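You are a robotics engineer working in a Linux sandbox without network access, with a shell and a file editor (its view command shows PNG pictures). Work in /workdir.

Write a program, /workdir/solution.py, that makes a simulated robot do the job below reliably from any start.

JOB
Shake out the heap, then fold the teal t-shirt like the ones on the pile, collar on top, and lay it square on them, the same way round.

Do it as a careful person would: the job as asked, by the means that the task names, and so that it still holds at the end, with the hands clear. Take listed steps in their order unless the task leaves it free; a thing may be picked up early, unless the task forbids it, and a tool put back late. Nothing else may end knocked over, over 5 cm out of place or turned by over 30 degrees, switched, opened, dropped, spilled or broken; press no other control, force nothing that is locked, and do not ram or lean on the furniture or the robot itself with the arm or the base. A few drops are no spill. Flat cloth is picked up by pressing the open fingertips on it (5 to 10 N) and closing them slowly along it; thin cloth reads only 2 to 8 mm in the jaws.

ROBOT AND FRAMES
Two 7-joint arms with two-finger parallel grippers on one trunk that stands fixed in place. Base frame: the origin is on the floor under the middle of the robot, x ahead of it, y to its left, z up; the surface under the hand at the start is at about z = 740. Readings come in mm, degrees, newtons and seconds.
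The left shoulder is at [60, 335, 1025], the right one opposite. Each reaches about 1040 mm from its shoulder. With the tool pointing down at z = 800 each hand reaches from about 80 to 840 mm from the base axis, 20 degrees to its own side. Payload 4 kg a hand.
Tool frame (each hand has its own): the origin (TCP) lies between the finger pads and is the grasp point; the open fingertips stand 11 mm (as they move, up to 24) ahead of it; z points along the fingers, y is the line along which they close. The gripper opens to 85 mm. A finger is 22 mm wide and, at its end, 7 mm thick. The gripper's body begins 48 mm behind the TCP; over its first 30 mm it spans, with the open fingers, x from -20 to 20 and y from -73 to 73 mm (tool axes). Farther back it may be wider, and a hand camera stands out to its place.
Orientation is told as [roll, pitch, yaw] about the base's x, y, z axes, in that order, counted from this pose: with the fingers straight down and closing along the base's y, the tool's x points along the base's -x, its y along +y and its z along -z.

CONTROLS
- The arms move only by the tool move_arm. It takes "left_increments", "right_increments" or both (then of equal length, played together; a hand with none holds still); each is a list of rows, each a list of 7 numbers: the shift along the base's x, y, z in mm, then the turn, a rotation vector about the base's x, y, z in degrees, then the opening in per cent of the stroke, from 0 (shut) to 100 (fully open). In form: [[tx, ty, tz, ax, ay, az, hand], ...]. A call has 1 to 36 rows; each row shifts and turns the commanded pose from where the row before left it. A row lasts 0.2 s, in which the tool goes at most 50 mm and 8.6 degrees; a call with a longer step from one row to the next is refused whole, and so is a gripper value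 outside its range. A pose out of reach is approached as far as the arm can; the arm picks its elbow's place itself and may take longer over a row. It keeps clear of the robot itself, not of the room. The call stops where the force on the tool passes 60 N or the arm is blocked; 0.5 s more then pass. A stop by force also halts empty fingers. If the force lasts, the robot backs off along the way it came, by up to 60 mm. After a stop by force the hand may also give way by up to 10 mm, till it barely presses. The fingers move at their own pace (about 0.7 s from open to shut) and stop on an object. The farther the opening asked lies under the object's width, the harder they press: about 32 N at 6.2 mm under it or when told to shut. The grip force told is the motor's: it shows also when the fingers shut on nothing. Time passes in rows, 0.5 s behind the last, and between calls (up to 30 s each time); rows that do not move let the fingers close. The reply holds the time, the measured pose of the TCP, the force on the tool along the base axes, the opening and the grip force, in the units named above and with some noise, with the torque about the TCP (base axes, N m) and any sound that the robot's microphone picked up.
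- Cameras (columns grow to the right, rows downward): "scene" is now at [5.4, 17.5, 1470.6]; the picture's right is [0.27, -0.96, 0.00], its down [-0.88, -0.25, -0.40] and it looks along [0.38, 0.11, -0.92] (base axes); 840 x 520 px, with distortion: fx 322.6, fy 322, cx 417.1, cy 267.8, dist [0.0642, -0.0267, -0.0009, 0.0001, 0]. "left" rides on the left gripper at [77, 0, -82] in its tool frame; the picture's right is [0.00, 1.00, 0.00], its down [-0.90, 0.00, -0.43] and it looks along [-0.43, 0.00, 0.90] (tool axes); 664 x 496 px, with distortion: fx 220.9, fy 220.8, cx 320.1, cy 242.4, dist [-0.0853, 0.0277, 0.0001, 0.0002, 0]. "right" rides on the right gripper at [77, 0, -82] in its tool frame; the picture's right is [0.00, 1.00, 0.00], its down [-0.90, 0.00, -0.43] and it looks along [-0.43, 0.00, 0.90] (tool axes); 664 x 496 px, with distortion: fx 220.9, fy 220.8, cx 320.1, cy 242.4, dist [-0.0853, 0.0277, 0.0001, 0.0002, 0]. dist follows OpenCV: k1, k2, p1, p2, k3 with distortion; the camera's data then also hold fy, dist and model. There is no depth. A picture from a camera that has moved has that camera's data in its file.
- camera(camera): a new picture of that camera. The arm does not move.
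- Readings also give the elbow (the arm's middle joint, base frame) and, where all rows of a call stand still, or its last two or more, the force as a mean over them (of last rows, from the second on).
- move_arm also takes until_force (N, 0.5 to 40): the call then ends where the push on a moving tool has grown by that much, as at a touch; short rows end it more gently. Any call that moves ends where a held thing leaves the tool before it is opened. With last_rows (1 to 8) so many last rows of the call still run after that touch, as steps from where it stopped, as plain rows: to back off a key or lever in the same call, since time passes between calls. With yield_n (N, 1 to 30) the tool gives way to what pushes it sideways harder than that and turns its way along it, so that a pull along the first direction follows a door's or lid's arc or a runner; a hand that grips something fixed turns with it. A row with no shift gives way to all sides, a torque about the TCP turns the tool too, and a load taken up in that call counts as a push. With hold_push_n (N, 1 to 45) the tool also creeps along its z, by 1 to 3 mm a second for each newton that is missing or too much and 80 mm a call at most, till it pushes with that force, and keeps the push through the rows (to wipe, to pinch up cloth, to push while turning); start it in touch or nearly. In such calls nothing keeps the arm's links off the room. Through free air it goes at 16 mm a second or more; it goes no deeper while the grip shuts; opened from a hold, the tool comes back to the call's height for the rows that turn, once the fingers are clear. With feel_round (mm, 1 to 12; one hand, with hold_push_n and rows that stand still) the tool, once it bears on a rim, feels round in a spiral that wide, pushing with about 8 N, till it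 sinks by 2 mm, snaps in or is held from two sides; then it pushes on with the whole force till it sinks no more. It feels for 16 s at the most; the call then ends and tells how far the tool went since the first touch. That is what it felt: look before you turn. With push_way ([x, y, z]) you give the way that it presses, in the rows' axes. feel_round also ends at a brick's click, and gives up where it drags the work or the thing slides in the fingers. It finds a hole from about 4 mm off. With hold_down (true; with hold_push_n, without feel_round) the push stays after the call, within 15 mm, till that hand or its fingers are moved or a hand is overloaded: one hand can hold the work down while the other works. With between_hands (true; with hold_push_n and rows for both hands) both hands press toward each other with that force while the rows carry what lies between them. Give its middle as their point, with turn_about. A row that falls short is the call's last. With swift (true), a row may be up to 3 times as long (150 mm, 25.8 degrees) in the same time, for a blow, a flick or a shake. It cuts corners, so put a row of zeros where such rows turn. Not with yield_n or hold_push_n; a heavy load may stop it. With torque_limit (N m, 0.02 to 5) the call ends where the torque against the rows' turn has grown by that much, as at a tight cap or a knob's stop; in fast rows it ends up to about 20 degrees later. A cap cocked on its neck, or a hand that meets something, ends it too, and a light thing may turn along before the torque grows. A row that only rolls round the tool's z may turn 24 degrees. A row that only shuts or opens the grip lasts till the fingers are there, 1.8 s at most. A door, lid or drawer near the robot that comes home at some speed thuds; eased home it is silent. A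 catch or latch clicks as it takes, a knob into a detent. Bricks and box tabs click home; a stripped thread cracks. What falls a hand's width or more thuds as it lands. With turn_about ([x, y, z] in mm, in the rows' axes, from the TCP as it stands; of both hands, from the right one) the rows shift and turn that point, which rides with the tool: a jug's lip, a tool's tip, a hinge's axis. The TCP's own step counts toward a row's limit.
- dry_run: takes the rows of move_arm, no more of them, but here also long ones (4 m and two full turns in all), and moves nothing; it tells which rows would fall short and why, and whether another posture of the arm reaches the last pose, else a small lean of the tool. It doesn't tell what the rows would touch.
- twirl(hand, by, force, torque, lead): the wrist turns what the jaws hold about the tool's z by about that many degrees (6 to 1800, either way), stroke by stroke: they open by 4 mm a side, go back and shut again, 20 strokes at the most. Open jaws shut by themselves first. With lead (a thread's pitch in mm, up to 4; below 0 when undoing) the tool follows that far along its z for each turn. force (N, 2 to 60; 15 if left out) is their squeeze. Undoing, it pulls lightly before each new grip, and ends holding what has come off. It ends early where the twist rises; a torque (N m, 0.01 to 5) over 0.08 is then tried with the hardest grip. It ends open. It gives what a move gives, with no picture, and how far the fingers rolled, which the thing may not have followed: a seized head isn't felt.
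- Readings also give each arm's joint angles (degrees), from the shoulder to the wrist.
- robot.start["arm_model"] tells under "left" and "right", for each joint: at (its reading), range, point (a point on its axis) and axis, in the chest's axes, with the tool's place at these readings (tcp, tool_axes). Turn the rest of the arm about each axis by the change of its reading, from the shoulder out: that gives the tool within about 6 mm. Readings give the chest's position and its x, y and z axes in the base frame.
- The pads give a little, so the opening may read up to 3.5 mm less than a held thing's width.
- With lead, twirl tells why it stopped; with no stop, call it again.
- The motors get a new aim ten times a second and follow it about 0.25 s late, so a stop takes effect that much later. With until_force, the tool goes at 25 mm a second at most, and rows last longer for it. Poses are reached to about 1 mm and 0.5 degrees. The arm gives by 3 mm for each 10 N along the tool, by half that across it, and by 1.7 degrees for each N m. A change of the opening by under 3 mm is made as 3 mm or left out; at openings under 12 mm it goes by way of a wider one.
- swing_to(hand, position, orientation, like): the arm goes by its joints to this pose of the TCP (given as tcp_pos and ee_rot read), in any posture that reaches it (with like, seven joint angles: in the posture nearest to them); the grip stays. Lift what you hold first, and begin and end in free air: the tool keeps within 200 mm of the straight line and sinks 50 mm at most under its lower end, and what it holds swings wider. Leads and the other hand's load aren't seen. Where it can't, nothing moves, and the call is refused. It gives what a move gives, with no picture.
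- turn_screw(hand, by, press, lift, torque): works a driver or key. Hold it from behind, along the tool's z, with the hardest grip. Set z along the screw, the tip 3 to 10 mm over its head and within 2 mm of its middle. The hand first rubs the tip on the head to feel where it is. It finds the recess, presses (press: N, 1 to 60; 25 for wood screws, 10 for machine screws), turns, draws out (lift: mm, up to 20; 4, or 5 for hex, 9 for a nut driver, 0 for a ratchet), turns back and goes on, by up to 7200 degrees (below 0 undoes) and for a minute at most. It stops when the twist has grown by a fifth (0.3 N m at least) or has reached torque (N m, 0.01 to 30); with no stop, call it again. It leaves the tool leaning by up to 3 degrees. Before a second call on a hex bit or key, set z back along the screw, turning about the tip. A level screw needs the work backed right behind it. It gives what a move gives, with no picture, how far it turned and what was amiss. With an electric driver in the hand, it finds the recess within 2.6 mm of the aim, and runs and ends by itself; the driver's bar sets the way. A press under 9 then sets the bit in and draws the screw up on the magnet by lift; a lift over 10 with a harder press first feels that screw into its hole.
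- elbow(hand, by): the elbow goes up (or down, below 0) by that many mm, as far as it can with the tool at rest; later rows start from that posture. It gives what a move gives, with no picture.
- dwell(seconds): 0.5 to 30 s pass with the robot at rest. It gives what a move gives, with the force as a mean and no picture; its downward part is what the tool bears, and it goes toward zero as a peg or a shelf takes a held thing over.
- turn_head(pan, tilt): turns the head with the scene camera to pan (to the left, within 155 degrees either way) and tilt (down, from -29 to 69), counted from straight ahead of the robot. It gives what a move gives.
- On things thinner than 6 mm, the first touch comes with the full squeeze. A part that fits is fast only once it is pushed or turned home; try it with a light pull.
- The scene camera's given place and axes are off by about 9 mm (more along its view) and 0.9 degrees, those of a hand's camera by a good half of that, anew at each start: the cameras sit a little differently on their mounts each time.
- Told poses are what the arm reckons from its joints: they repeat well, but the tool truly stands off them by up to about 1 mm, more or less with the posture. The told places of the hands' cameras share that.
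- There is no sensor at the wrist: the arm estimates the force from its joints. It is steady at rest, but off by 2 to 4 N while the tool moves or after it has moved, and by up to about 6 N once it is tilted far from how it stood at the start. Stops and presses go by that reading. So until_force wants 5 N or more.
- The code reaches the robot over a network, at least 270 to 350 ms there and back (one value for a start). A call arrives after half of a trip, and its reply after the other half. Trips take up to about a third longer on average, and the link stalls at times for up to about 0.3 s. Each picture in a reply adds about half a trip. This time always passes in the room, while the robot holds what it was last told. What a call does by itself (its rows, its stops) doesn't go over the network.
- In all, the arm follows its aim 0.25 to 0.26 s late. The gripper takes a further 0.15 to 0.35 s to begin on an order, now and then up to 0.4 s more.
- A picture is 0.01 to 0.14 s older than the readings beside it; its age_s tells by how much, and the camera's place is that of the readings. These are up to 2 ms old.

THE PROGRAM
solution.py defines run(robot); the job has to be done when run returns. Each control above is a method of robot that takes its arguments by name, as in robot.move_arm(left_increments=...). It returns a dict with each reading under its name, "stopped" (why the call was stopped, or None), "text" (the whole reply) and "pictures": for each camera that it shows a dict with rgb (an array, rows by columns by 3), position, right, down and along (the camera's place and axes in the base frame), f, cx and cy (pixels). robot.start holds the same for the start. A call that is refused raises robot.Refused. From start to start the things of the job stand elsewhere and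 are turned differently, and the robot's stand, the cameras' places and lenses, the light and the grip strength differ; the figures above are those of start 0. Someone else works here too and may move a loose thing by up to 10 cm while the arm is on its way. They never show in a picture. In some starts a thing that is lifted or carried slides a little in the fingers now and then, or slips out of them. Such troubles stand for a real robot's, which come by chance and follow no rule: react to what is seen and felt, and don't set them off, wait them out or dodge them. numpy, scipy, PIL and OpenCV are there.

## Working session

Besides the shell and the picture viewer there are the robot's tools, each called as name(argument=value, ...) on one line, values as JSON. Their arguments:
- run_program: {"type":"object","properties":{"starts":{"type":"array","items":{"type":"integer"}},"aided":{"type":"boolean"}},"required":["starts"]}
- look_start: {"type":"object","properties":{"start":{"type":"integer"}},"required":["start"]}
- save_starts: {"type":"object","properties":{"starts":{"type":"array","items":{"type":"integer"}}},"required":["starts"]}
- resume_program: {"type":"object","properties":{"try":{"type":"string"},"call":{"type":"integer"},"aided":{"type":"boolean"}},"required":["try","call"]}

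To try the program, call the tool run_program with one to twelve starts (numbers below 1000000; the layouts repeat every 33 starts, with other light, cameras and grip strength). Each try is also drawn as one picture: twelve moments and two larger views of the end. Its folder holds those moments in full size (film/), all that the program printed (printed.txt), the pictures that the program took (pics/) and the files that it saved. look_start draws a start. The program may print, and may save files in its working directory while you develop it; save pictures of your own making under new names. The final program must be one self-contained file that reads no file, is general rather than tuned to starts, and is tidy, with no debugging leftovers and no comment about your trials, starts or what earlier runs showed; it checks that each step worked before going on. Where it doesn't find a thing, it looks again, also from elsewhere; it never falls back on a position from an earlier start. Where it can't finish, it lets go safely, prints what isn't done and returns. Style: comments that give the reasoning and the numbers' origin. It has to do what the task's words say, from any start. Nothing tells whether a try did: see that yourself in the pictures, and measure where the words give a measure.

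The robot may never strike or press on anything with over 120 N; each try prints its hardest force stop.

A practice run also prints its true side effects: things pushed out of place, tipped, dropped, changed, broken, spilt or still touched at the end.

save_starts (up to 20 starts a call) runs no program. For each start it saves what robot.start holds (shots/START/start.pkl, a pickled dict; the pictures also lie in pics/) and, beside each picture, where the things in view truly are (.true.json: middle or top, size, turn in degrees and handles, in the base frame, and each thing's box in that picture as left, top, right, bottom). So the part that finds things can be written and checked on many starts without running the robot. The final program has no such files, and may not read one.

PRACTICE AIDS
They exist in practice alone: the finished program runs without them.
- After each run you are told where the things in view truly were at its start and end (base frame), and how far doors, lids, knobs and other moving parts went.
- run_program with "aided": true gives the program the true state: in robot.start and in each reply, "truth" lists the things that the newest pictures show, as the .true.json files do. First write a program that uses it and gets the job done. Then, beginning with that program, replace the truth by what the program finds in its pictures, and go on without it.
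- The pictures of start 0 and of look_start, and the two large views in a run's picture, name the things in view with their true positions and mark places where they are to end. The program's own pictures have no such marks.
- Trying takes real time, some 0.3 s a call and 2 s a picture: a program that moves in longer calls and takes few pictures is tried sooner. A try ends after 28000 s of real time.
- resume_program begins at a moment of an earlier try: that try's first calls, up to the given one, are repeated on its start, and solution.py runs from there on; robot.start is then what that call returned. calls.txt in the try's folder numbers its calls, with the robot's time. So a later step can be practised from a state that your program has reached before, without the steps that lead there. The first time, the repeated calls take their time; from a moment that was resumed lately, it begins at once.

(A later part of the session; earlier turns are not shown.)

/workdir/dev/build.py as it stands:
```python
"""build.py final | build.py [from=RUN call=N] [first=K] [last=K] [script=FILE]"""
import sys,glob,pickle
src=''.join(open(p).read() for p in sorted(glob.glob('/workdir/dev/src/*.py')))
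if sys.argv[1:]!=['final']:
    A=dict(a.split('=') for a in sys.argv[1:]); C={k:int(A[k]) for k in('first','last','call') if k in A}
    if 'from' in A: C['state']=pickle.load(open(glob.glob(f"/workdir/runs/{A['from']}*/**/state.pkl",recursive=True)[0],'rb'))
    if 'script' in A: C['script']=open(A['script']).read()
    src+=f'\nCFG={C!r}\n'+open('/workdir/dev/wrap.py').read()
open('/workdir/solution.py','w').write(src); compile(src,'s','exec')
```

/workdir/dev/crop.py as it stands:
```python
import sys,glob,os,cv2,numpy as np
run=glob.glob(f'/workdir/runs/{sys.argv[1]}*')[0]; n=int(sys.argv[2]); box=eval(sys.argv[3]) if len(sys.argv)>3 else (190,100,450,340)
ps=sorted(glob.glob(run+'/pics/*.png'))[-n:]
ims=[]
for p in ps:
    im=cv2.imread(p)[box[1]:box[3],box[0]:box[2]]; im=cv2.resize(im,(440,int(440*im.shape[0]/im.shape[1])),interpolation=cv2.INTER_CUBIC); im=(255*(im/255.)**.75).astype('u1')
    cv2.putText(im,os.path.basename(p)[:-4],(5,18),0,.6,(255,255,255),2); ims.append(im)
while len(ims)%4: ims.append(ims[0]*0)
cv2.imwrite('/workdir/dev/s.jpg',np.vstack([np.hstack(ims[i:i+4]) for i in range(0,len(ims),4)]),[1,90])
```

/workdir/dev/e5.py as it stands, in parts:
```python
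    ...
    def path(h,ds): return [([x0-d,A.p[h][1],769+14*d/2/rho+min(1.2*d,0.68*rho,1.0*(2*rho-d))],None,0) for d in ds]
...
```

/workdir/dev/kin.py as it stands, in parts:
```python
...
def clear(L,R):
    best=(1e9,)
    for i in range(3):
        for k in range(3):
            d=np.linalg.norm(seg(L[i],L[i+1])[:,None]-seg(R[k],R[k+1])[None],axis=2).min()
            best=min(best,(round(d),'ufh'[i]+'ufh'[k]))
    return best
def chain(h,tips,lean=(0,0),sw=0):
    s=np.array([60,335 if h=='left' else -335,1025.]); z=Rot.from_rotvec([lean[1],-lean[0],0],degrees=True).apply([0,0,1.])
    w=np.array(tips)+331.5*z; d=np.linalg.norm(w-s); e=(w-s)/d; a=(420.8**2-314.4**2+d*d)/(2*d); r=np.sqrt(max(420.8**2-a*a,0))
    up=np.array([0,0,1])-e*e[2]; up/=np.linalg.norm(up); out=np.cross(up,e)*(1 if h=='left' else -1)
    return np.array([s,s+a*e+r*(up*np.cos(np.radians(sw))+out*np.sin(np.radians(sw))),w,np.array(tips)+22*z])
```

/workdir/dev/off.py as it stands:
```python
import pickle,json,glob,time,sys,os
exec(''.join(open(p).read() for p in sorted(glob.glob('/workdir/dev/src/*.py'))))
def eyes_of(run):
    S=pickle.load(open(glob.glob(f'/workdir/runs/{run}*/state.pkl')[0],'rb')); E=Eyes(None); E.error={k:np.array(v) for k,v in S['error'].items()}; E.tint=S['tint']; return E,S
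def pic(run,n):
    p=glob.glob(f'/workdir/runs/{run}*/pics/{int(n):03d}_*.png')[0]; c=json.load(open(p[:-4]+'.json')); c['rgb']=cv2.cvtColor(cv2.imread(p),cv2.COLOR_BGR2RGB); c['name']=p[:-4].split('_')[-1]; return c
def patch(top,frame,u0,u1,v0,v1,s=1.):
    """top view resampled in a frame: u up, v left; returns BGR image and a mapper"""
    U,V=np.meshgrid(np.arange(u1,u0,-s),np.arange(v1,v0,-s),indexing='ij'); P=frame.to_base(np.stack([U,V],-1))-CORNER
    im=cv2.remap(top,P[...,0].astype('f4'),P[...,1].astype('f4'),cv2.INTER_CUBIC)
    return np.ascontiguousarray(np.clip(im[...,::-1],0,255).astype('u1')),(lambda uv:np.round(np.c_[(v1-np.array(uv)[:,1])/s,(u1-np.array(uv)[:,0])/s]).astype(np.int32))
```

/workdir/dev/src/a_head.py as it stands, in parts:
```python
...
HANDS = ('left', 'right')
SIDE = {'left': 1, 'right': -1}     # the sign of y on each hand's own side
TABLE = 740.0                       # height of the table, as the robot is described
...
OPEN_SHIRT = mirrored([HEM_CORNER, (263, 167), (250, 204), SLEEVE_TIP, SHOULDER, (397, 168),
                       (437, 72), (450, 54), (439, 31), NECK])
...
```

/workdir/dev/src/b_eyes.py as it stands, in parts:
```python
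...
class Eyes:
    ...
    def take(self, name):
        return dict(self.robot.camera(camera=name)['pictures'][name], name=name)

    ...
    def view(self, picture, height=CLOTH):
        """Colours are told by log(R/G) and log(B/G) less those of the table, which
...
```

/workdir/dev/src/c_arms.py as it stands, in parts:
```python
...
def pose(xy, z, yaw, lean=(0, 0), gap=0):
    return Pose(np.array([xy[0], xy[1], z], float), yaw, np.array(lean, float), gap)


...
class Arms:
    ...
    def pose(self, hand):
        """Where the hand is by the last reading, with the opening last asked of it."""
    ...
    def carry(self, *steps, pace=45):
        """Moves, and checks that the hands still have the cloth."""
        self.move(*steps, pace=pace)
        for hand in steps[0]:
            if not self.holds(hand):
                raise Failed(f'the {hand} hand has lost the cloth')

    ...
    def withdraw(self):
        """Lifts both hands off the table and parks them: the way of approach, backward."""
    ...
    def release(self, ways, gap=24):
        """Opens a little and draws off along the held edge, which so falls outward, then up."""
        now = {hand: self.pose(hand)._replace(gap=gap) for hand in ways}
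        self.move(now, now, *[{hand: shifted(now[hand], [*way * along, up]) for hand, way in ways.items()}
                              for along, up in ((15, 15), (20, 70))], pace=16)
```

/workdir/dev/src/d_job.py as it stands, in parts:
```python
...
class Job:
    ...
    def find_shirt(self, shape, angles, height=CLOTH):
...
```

```bash
cd /workdir/dev; for r in 25 21 30; do grep -B12 "^Not done" ../runs/021_start$r/log.txt | cut -c1-150; done; grep -h "shirt \[" ../runs/021_start1/log.txt; ls ../runs/021_start1/pics/*scene.png | xargs -n1 basename | tr '\n' ' '; grep -n "camera" ../runs/021_start1/log.txt | awk '{print $1,$5}' | cut -d: -f2 | tr '\n' ' '
```

```text
    l p[366, -242, 764] r[0, 0, -178] f[0, 1, 4] gap44.4 gf0 j[61, 62, -3, 56, 3, 62, -65] el[246, 9, 1222] 
    r p[669, -148, 766] r[0, 15, -178] f[-2, -3, 6] gap44.4 gf0 j[30, 53, 20, 82, -21, 33, -2] el[356, -167, 1275]
#105 192s 364r move_arm press<set_down<pinch   
    l p[366, -242, 764] r[0, 0, -178] f[-1, 1, 7] gap44.7 gf1 j[61, 62, -3, 56, 3, 62, -65] el[246, 8, 1221] 
    r p[670, -148, 766] r[0, 15, -178] f[-1, -3, 6] gap44.4 gf1 j[30, 53, 20, 82, -21, 33, -1] el[356, -167, 1275]
#106 0s 367r camera take<look<undisturbed scene  [[674, 48, 762], [675, -138, 748], [352, -244, 748], [372, -66, 755]] neck [267, 2, 742] c [464, -31,
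#107 195s 379r move_arm sweep_shut<pinch<take_hold   
    l p[366, -223, 766] r[0, 0, -178] f[-2, -2, 6] gap2.3 gf28 j[60, 60, -3, 62, 3, 58, -65] el[247, 19, 1239] 
    r p[670, -129, 767] r[0, 15, -178] f[2, -5, 9] gap3.2 gf28 j[32, 54, 21, 81, -20, 34, -4] el[352, -154, 1271]
#108 199s 398r move_arm move<carry<fold_side   
    l p[364, -164, 847] r[0, 0, -178] f[-1, 0, -1] gap2.3 gf28 j[86, 59, 61, 74, -50, 76, -28] el[93, -31, 1239] 
    r p[668, -105, 798] r[0, 15, -178] f[1, -2, 0] gap3.2 gf28 j[35, 52, 23, 78, -19, 40, -7] el[336, -143, 1281]
Not done: the right hand fell short of [674. -82. 787.]
    l p[352, -241, 764] r[0, 0, -180] f[0, 1, 4] gap44.5 gf0 j[63, 61, 1, 59, -2, 60, -62] el[230, 4, 1229] 
    r p[664, -158, 765] r[0, 15, 180] f[-2, -1, 6] gap44.8 gf1 j[28, 52, 17, 84, -18, 32, -5] el[358, -180, 1281]
#106 178s 348r move_arm press<set_down<pinch   
    l p[352, -242, 764] r[0, 0, -180] f[0, 1, 7] gap44.5 gf1 j[63, 61, 1, 58, -2, 60, -62] el[230, 3, 1228] 
    r p[664, -157, 765] r[0, 15, 180] f[-3, -1, 7] gap44.8 gf1 j[28, 52, 17, 84, -18, 32, -5] el[358, -181, 1281]
#107 0s 351r camera take<look<undisturbed scene  [[681, 43, 760], [686, -157, 742], [342, -243, 745], [360, -58, 758]] neck [258, 5, 742] c [457, -28,
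#108 181s 364r move_arm sweep_shut<pinch<take_hold   
    l p[352, -223, 766] r[0, 0, -180] f[1, 0, 6] gap2.5 gf29 j[62, 59, 1, 64, -2, 58, -61] el[231, 14, 1244] 
    r p[665, -138, 767] r[0, 15, 180] f[1, -4, 7] gap2.8 gf5 j[30, 53, 18, 82, -17, 33, -7] el[354, -166, 1278]
#109 186s 387r move_arm move<carry<fold_side   
    l p[351, -145, 859] r[0, 0, -180] f[1, 0, 1] gap2.5 gf28 j[92, 61, 74, 80, -58, 81, -19] el[57, -41, 1223] 
    r p[664, -101, 804] r[0, 15, 180] f[1, -1, 1] gap2.8 gf4 j[31, 50, 14, 78, -8, 39, -18] el[342, -166, 1291]
Not done: the left hand fell short of [352. -88. 853.]
    l p[372, -184, 769] r[0, 0, -178] f[0, -1, 0] gap44.5 gf0 j[63, 56, 9, 71, -10, 54, -54] el[223, 23, 1262] 
    r p[676, -97, 768] r[1, 15, -178] f[2, -1, 1] gap44.5 gf0 j[32, 55, 16, 76, -12, 37, -14] el[357, -151, 1264]
#102 185s 334r move_arm press<set_down<pinch   
    l p[373, -185, 764] r[0, 0, -178] f[-1, 0, 7] gap44.9 gf1 j[63, 56, 9, 71, -10, 54, -54] el[223, 21, 1259] 
    r p[678, -96, 766] r[0, 15, -178] f[0, -1, 7] gap44.9 gf1 j[32, 56, 16, 75, -12, 37, -14] el[359, -152, 1262]
#103 0s 337r camera take<look<undisturbed scene  [[692, 110, 756], [692, -100, 742], [366, -182, 750], [362, 4, 758]] neck [284, 58, 742] c [466, 27, 
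#104 188s 350r move_arm sweep_shut<pinch<take_hold   
    l p[372, -166, 766] r[1, 0, -179] f[0, -3, 6] gap2.7 gf29 j[62, 54, 9, 76, -10, 50, -52] el[223, 32, 1273] 
    r p[678, -78, 768] r[1, 15, -178] f[2, -3, 8] gap2.7 gf29 j[34, 56, 17, 73, -12, 38, -16] el[355, -139, 1257]
#105 194s 378r move_arm move<carry<fold_side   
    l p[371, -125, 836] r[-1, 0, -179] f[1, -2, -2] gap2.7 gf29 j[92, 73, 89, 82, -72, 92, -11] el[61, -74, 1144] 
    r p[676, -51, 799] r[0, 15, -179] f[2, 0, 0] gap2.7 gf30 j[31, 54, 7, 69, 2, 44, -27] el[357, -161, 1270]
Not done: the right hand fell short of [683. -26. 790.]
   shirt [228, 68] -2.2 misfit 2 area 158889 up True
   shirt [645, 63] 179.5 misfit 10 area 152349 up False
   shirt [624, 65] 179.7 misfit 6 area 154535 up False
   shirt [626, 70] -179.8 misfit 7 area 115496 up False
   shirt [627, 68] -179.7 misfit 10 area 74029 up False
   shirt [629, 61] 178.7 misfit 13 area 38360 up False
000_scene.png 031_scene.png 032_scene.png 044_scene.png 048_scene.png 051_scene.png 072_scene.png 075_scene.png 081_scene.png 093_scene.png 097_scene.png 100_scene.png 116_scene.png 120_scene.png 124_scene.png 140_scene.png 143_scene.png 147_scene.png 158_scene.png 161_scene.png 163_scene.png #11 take<survey<run #12 take<survey<run #17 take<survey<run #18 take<survey<run #23 take<survey<run #24 take<survey<run #25 take<survey<run #26 take<find_pile<survey #28 take<find_pile<survey #36 take<look<find_shirt #39 take<look<undisturbed #42 take<look<undisturbed #58 take<look<find_shirt #61 take<look<undisturbed #66 take<look<undisturbed #77 take<look<find_shirt #81 take<look<undisturbed #84 take<look<undisturbed #98 take<look<find_shirt #102 take<look<undisturbed #106 take<look<undisturbed #120 take<look<find_shirt #123 take<look<undisturbed #127 take<look<undisturbed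 #137 take<look<find_shirt #140 take<look<undisturbed #142 take<run<<module> 
```

```bash
cd /workdir/dev; python3 ov.py 021_start1:72 021_start1:93 021_start1:116 021_start1:140 021_start1:158 021_start30:-4; grep -h "shirt \[" ../runs/021_start{25,21,30}/log.txt; python3 - <<'E'
from kin import *
def run(yc,s,fl,sw,swn=0):
    far,near=('left','right') if s>0 else ('right','left'); o=[]
    for f in np.radians(np.arange(0,181,15)):
        a=chain(far,(675,yc+s*(93+50*np.cos(f)),747+37*np.sin(f)),(fl,0),sw); b=chain(near,(355,yc+s*(93+135*np.cos(f)),747+100*np.sin(f)),(0,0),swn)
        o.append(clear(a,b)[0])
    return min(o)
for yc,s in((68,1),(0,1),(0,-1),(68,-1)):
    print(yc,s,[(fl,[run(yc,s,fl,sw) for sw in(0,30,45,60,75)]) for fl in(0,8,15,22)])
exec(open('off.py').read())
for run in('021_start1','021_start21','021_start25','021_start30','019_start3'):
    E,S=eyes_of(run); p=[p for p in sorted(glob.glob(f'/workdir/runs/{run}/pics/*scene.png'))][1]; v=E.view(pic(run,os.path.basename(p)[:3]),740)
    pr=np.median(v.light[400:1150],axis=0); r=ndimage.gaussian_filter1d(pr,3,order=1)[:200]
    print(run,[(i+120,round(float(r[i]),3)) for i in range(1,199) if r[i]>r[i-1] and r[i]>=r[i+1] and r[i]>0.004])
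E
```

```text
   shirt [306, 15] -18.3 misfit 3 area 156963 up True
   shirt [730, 2] -179.5 misfit 20 area 147624 up False
   shirt [699, 3] -179.1 misfit 17 area 149631 up False
   shirt [698, 11] -178.0 misfit 13 area 111640 up False
   shirt [214, 39] 1.3 misfit 3 area 159952 up True
   shirt [722, 0] 179.7 misfit 8 area 153998 up False
   shirt [689, 2] -180.0 misfit 5 area 155843 up False
   shirt [691, 5] 180.0 misfit 8 area 116410 up False
   shirt [260, 76] -6.6 misfit 2 area 159057 up True
   shirt [730, 66] -178.2 misfit 21 area 149111 up False
   shirt [698, 66] -177.9 misfit 17 area 150380 up False
   shirt [702, 68] -178.6 misfit 17 area 113901 up False
68 1 [(0, [62, 86, 96, 106, 112]), (8, [87, 108, 118, 126, 132]), (15, [104, 123, 131, 138, 144]), (22, [92, 122, 134, 144, 151])]
0 1 [(0, [73, 109, 121, 133, 139]), (8, [98, 130, 141, 152, 159]), (15, [104, 143, 153, 164, 170]), (22, [91, 128, 143, 154, 162])]
0 -1 [(0, [73, 109, 121, 133, 139]), (8, [98, 130, 141, 152, 159]), (15, [104, 143, 153, 164, 170]), (22, [91, 128, 143, 154, 162])]
68 -1 [(0, [86, 126, 142, 154, 162]), (8, [109, 149, 163, 176, 183]), (15, [102, 148, 164, 176, 185]), (22, [88, 132, 148, 159, 168])]
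021_start1 [(123, 0.16), (161, 0.042), (200, 0.075)]
021_start21 [(158, 0.045), (197, 0.088)]
021_start25 [(164, 0.054), (189, 0.008), (202, 0.069)]
021_start30 [(161, 0.046), (184, 0.008), (199, 0.065)]
019_start3 [(123, 0.091), (161, 0.047), (198, 0.067)]
```

View /workdir/dev/s.jpg

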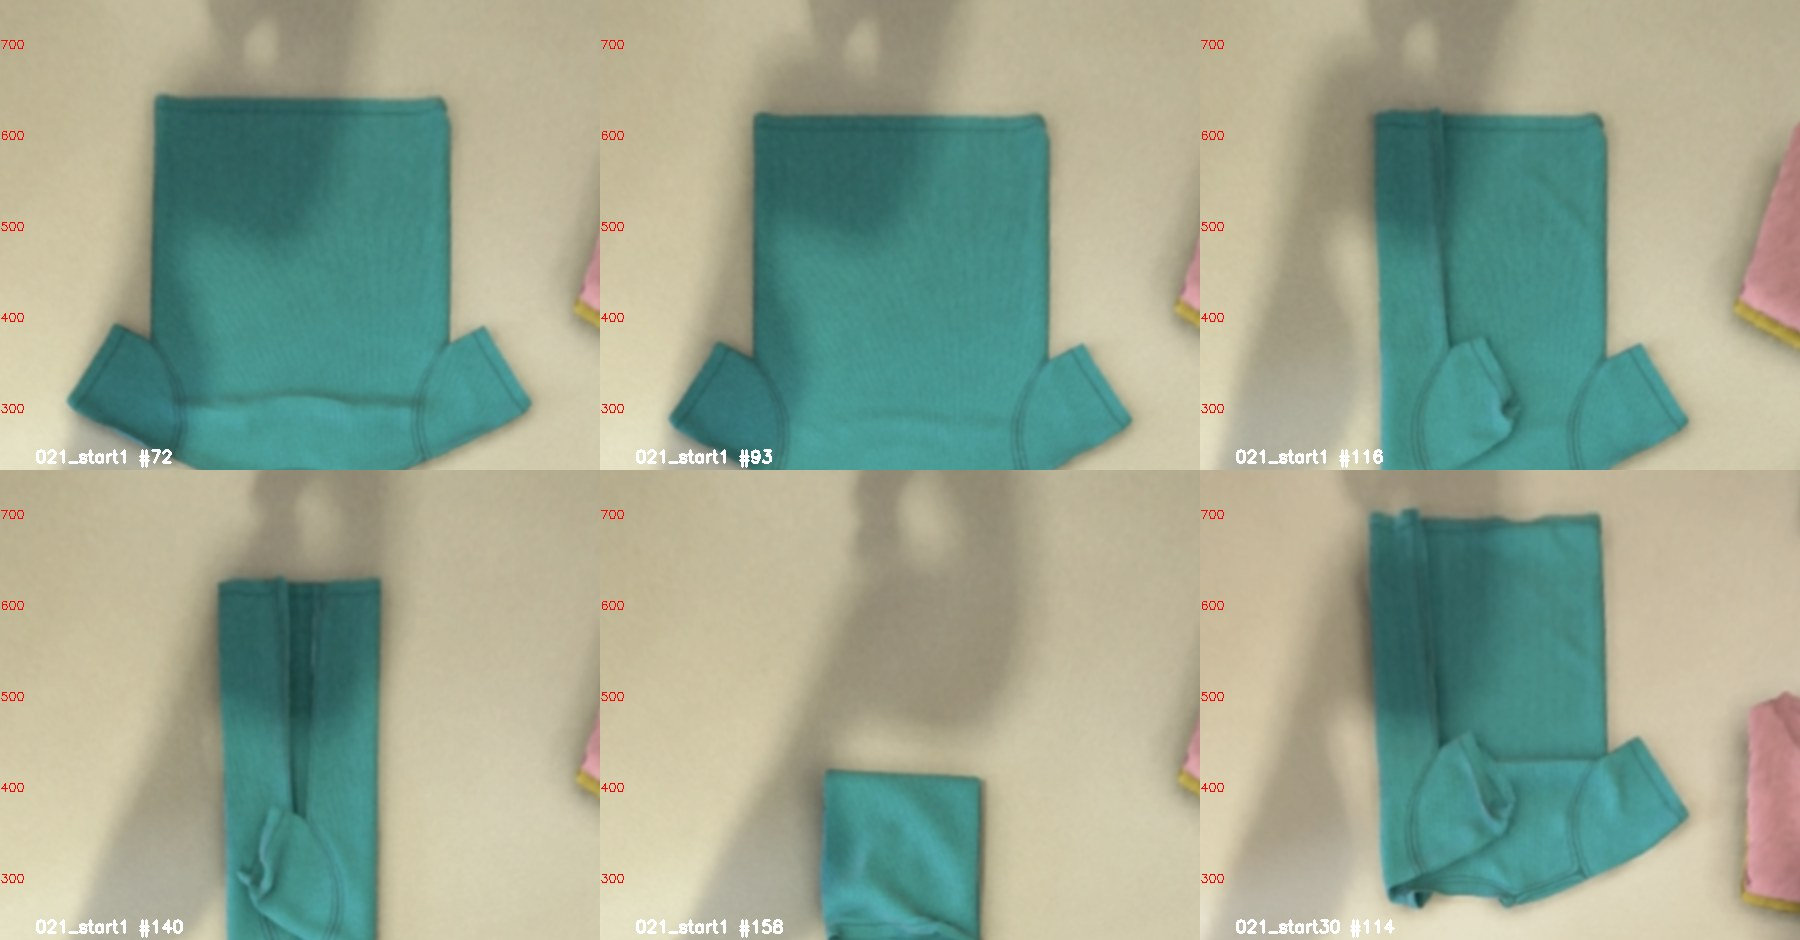

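```bash
cd /workdir/dev; grep -A2 "carry<shake_out" ../runs/021_start30/log.txt | cut -c1-120; cat > x1.py <<'E'
A=j.arms; L,R=A.pose('left'),A.pose('right'); middle=(L.tips[1]+R.tips[1])/2; half=(L.tips[1]-R.tips[1])/2
far,near=j.table.back-30,j.table.front+145
def at(x,h,lean=0,w=0): return {k:pose((x,middle+SIDE[k]*(half+w)),TABLE+h,SIDE[k]*62,(lean,0)) for k in HANDS}
W=8
A.carry(at(570,440,30,W)); j.eyes.take('scene')
A.carry(at(far,395,45,W),at(far,360,45,W),at(far-30,323,40,W),at((far+near)/2,180,10,W),pace=35); j.eyes.take('scene')
A.carry(at(near+22,80,0,W),pace=30); j.eyes.take('scene')
A.carry(at(near+8,45,0,W),pace=20); j.eyes.take('scene')
A.carry(at(near,10,0,W*.5),pace=20); j.eyes.take('scene')
A.release({k:np.array([-0.3,0]) for k in HANDS}); A.withdraw(); j.find_shirt(OPEN_SHIRT,[180])
E
python3 build.py from=021_start30 call=45 script=x1.py
```

```text
#44 85s 87r move_arm move<carry<shake_out   
    l p[644, 212, 801] r[0, 0, 112] f[0, -1, -1] gap4.3 gf3 j[7, 53, -9, 70, 8, 57, 52] el[393, 294, 1280] 
    r p[602, -146, 801] r[0, 0, -124] f[2, 0, 0] gap2.3 gf29 j[22, 50, 7, 77, -6, 54, 41] el[359, -213, 1297]
#45 89s 109r move_arm move<carry<shake_out   
    l p[558, 234, 1198] r[-27, -13, 65] f[0, -2, -2] gap4.3 gf3 j[-4, 7, -23, 79, 12, 66, 98] el[108, 339, 1443] 
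    r p[560, -127, 1198] r[27, -13, -66] f[3, -1, -2] gap2.0 gf29 j[28, 12, -2, 73, 16, 70, 85] el[139, -294, 1437]
#46 93s 134r move_arm move<carry<shake_out   
    l p[574, 233, 931] r[-9, -5, 62] f[1, -3, -1] gap3.1 gf29 j[-2, 30, -22, 92, 17, 52, 92] el[270, 345, 1389] 
    r p[574, -128, 931] r[9, -5, -62] f[2, -2, -2] gap2.0 gf29 j[20, 32, -6, 85, 9, 54, 89] el[274, -259, 1380]
#47 96s 165r move_arm move<carry<shake_out   
    l p[361, 234, 772] r[0, 0, 62] f[0, -1, 0] gap3.1 gf28 j[7, 33, -14, 130, 25, 19, 76] el[287, 306, 1378] 
    r p[361, -127, 773] r[0, 0, -62] f[1, -1, 0] gap2.0 gf29 j[30, 35, -6, 122, 8, 24, 76] el[271, -214, 1370]
```

resume_program(try="021_start30", call=45, aided=true)

```text
start 30: the program ran to its end; ended at 114 s after 17 calls; force stops 0; side effects: none; picture: runs/022_start30/film.png
truly, at the start (base frame, mm): teal t-shirt middle [491.0, 48.0, 742.0], its own corners (two of the hem, then the upper outer ends) [[281.0, 241.0, 742.0], [242.0, -90.0, 742.0], [575.0, -216.0, 743.0], [634.0, 285.0, 743.0]], the middle of its top edge [693.0, 24.0, 742.0], 100% lying open; folded pink t-shirt middle [377.0, -336.0, 771.0], turned -93.0 degrees; folded yellow t-shirt middle [375.0, -348.0, 750.0], turned -96.0 degrees
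truly, at the end (base frame, mm): teal t-shirt middle [472.0, 54.0, 743.0], its own corners (two of the hem, then the upper outer ends) [[698.0, 213.0, 742.0], [695.0, -102.0, 745.0], [377.0, -188.0, 752.0], [359.0, 299.0, 752.0]], the middle of its top edge [287.0, 51.0, 742.0], 97% lying open; folded pink t-shirt middle [377.0, -336.0, 771.0], turned -93.0 degrees; folded yellow t-shirt middle [375.0, -348.0, 750.0], turned -96.0 degrees
pile [378, -338] a-2.3 top775 w180 table [205, 827, 457, -589] 
right elbow min y -296.9
```

```bash
cd /workdir/dev; grep -A2 "carry<" ../runs/022_start30/log.txt | grep " p\[" | cut -c1-70; grep "shirt \[" ../runs/022*/log.txt; python3 crop.py 022 6 "(290,60,560,400)"
```

```text
    l p[559, 241, 1201] r[-27, -14, 65] f[0, -3, -2] gap4.3 gf3 j[-5, 
    r p[558, -136, 1201] r[27, -14, -65] f[2, 0, -1] gap2.0 gf28 j[28,
    l p[570, 241, 941] r[-9, -4, 63] f[0, -2, 0] gap3.1 gf29 j[-4, 29,
    r p[570, -134, 942] r[9, -5, -62] f[3, 0, -1] gap2.0 gf29 j[19, 31
    l p[372, 242, 842] r[0, 0, 62] f[-1, -3, -1] gap2.7 gf29 j[-2, 24,
    r p[372, -135, 842] r[0, 0, -62] f[2, 0, -1] gap2.0 gf29 j[26, 26,
    l p[357, 241, 807] r[0, 0, 62] f[1, -2, -1] gap2.7 gf29 j[2, 27, -
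    r p[358, -136, 808] r[0, 0, -62] f[1, -1, -1] gap2.0 gf29 j[28, 30
    l p[350, 238, 773] r[0, 0, 62] f[-1, -1, 0] gap2.7 gf28 j[6, 32, -
    r p[350, -131, 772] r[0, 0, -62] f[1, 0, 0] gap2.0 gf29 j[30, 34, 
   shirt [710, 59] -179.0 misfit 18 area 148050 up False
```

View /workdir/dev/s.jpg

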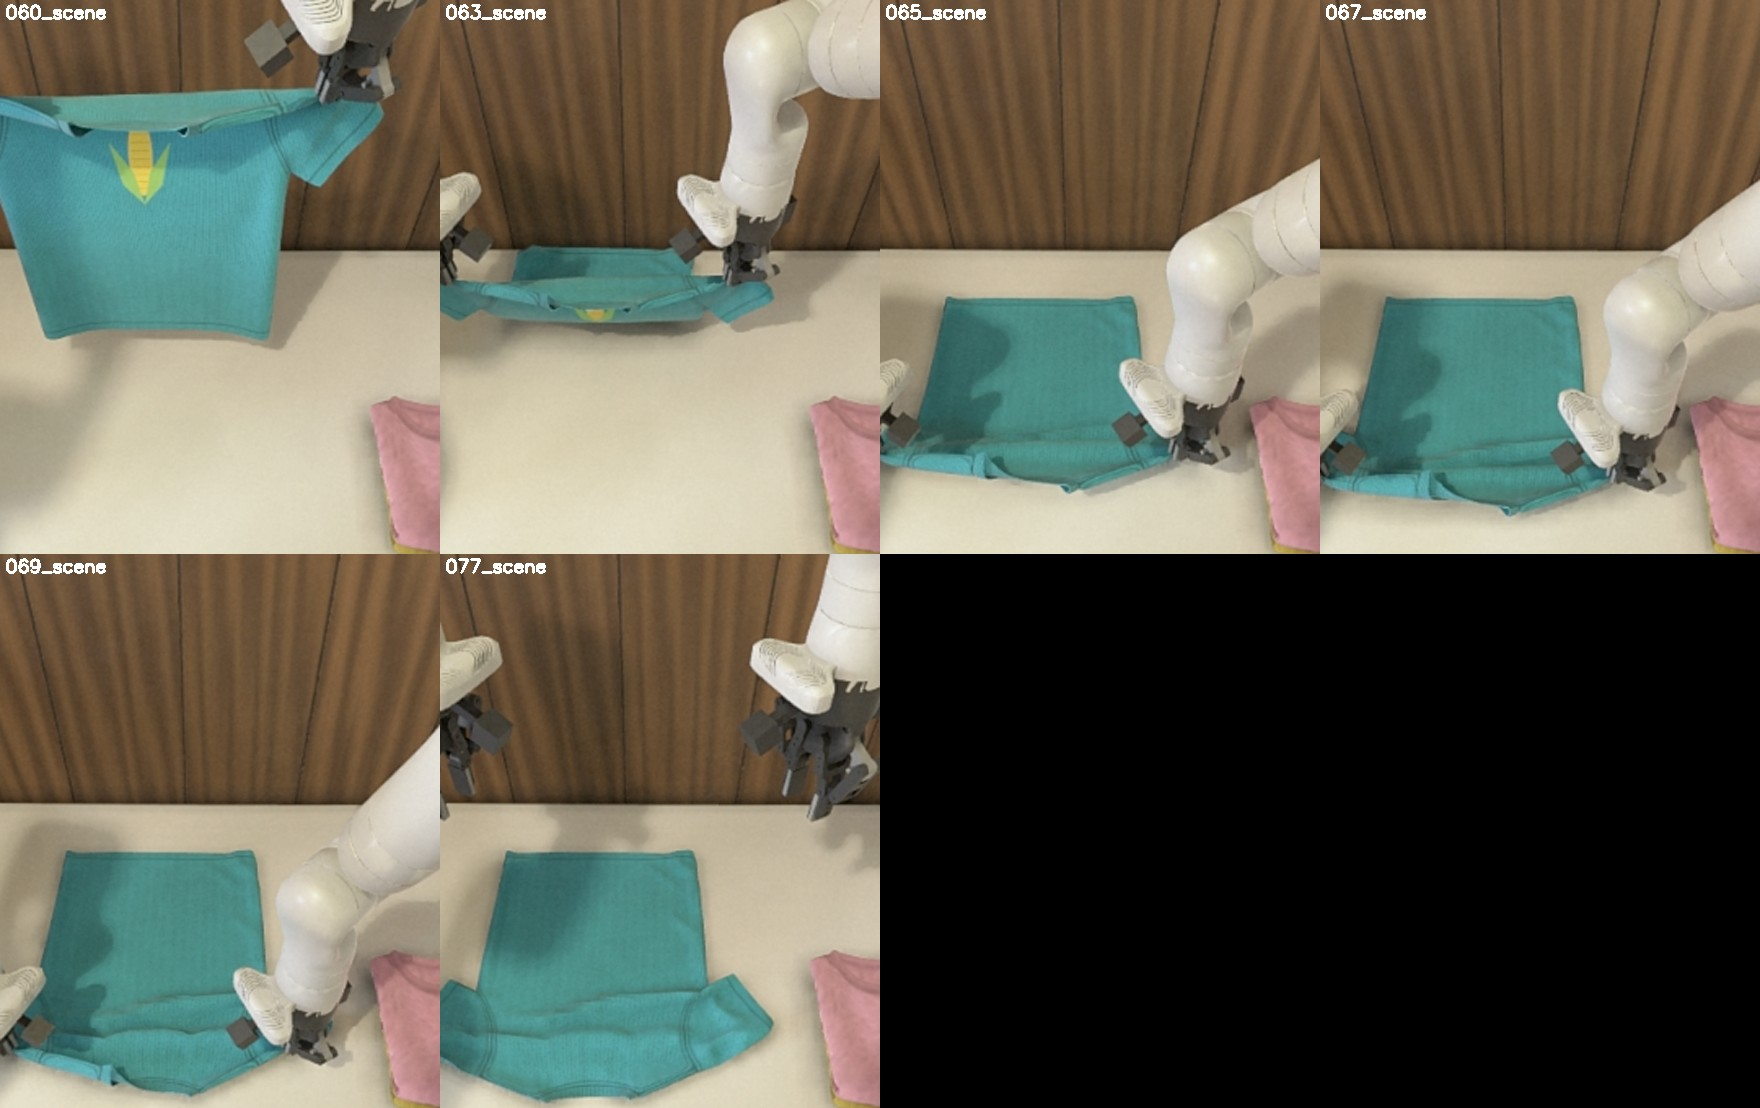

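```bash
cd /workdir/dev; grep "camera" ../runs/022_start30/log.txt | cut -d' ' -f6- | cut -c1-170; python3 - <<'E'
import cv2
im=cv2.imread('/workdir/runs/022_start30/pics/063_scene.png')[170:290,270:540]
cv2.imwrite('s.jpg',cv2.resize(im,None,fx=4,fy=4,interpolation=cv2.INTER_CUBIC))
E
```

```text
scene  [[556, 210, 819], [556, -111, 825], [592, -189, 1162], [605, 293, 1162]] neck [516, 53, 1174] c [574, 53, 1046] top 1191.0 open 0.2
scene  [[812, 210, 742], [808, -100, 742], [584, -189, 896], [607, 297, 900]] neck [518, 54, 921] c [639, 54, 820] top 949.0 open 0.67
scene  [[698, 213, 742], [695, -102, 746], [397, -189, 794], [411, 294, 798]] neck [325, 54, 840] c [480, 55, 766] top 859.0 open 0.85
scene  [[698, 213, 742], [695, -102, 746], [384, -188, 761], [399, 289, 766]] neck [315, 53, 808] c [474, 55, 752] top 820.0 open 0.89
scene  [[698, 213, 742], [695, -102, 746], [378, -187, 754], [391, 281, 763]] neck [292, 54, 751] c [473, 55, 744] top 782.0 open 0.93
scene  [[698, 213, 742], [695, -102, 745], [377, -188, 752], [359, 299, 752]] neck [287, 51, 742] c [472, 54, 743] top 762.0 open 0.97
```

View /workdir/dev/s.jpg

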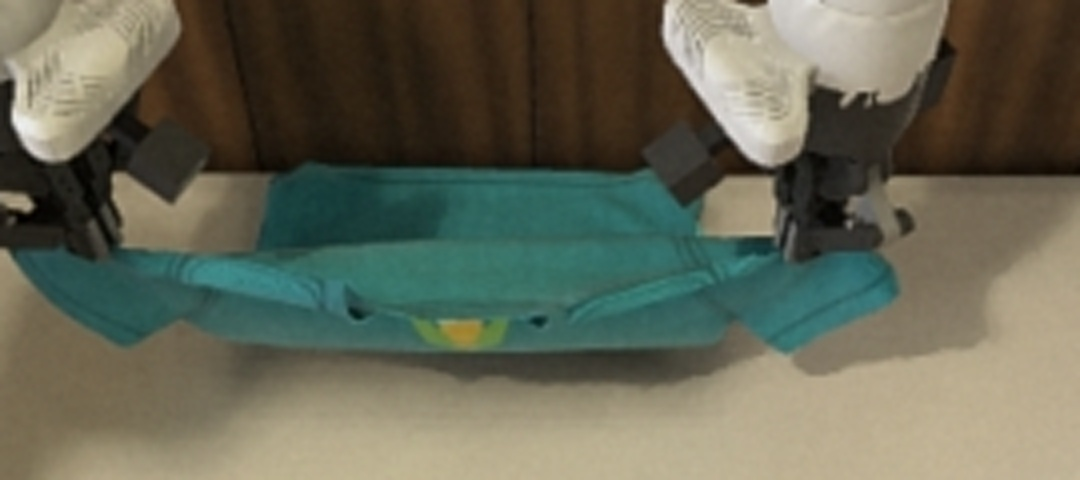

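```bash
cd /workdir/dev; cat > x1.py <<'E'
A=j.arms; L,R=A.pose('left'),A.pose('right'); middle=(L.tips[1]+R.tips[1])/2; half=(L.tips[1]-R.tips[1])/2
def at(x,h,lean=0,w=0): return {k:pose((x,middle+SIDE[k]*(half+w)),TABLE+h,SIDE[k]*62,(lean,0)) for k in HANDS}
W=4
A.carry(at(765,395,42,W),at(765,372,42,W),at(715,340,36,W),at(652,300,28,W),pace=30); j.eyes.take('scene')
A.carry(at(553,240,15,W),at(490,180,8,W),pace=30); j.eyes.take('scene')
A.carry(at(423,110,0,W),at(372,40,0,W),at(350,10,0,W),pace=25); j.eyes.take('scene')
A.release({k:np.array([-0.3,0]) for k in HANDS}); A.withdraw(); j.find_shirt(OPEN_SHIRT,[180])
E
python3 build.py from=021_start30 call=45 script=x1.py
```

```text
(no output)
```

resume_program(try="021_start30", call=45, aided=true)

```text
start 30: the program ran to its end; ended at 110 s after 13 calls; force stops 0; side effects: none; picture: runs/023_start30/film.png
truly, at the start (base frame, mm): teal t-shirt middle [491.0, 48.0, 742.0], its own corners (two of the hem, then the upper outer ends) [[281.0, 241.0, 742.0], [242.0, -90.0, 742.0], [575.0, -216.0, 743.0], [634.0, 285.0, 743.0]], the middle of its top edge [693.0, 24.0, 742.0], 100% lying open; folded pink t-shirt middle [377.0, -336.0, 771.0], turned -93.0 degrees; folded yellow t-shirt middle [375.0, -348.0, 750.0], turned -96.0 degrees
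truly, at the end (base frame, mm): teal t-shirt middle [480.0, 58.0, 743.0], its own corners (two of the hem, then the upper outer ends) [[702.0, 226.0, 742.0], [710.0, -100.0, 742.0], [386.0, -186.0, 752.0], [364.0, 301.0, 751.0]], the middle of its top edge [300.0, 54.0, 742.0], 98% lying open; folded pink t-shirt middle [377.0, -336.0, 771.0], turned -93.0 degrees; folded yellow t-shirt middle [375.0, -348.0, 750.0], turned -96.0 degrees
pile [378, -338] a-2.3 top775 w180 table [205, 827, 457, -589] 
right elbow min y -294.2
```

```bash
cd /workdir/dev; grep "camera\|shirt \[" ../runs/023_start30/log.txt | cut -d' ' -f4- | cut -c1-190; python3 crop.py 023 4 "(290,130,560,400)"
```

```text
camera take<<module><run scene  [[763, 211, 742], [754, -113, 742], [666, -188, 1022], [687, 291, 1024]] neck [688, 54, 1026] c [673, 52, 909] top 1062.0 open 0.31
camera take<<module><run scene  [[753, 211, 742], [745, -113, 742], [507, -186, 900], [523, 294, 903]] neck [523, 55, 906] c [565, 53, 818] top 942.0 open 0.65
camera take<<module><run scene  [[703, 226, 742], [710, -100, 742], [387, -187, 754], [389, 285, 761]] neck [302, 56, 752] c [481, 58, 744] top 769.0 open 0.95
camera take<look<find_shirt scene  [[702, 226, 742], [710, -100, 742], [386, -186, 752], [364, 301, 751]] neck [300, 54, 742] c [480, 58, 743] top 767.0 open 0.98
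shirt [718, 65] -178.3 misfit 17 area 149933 up False
```

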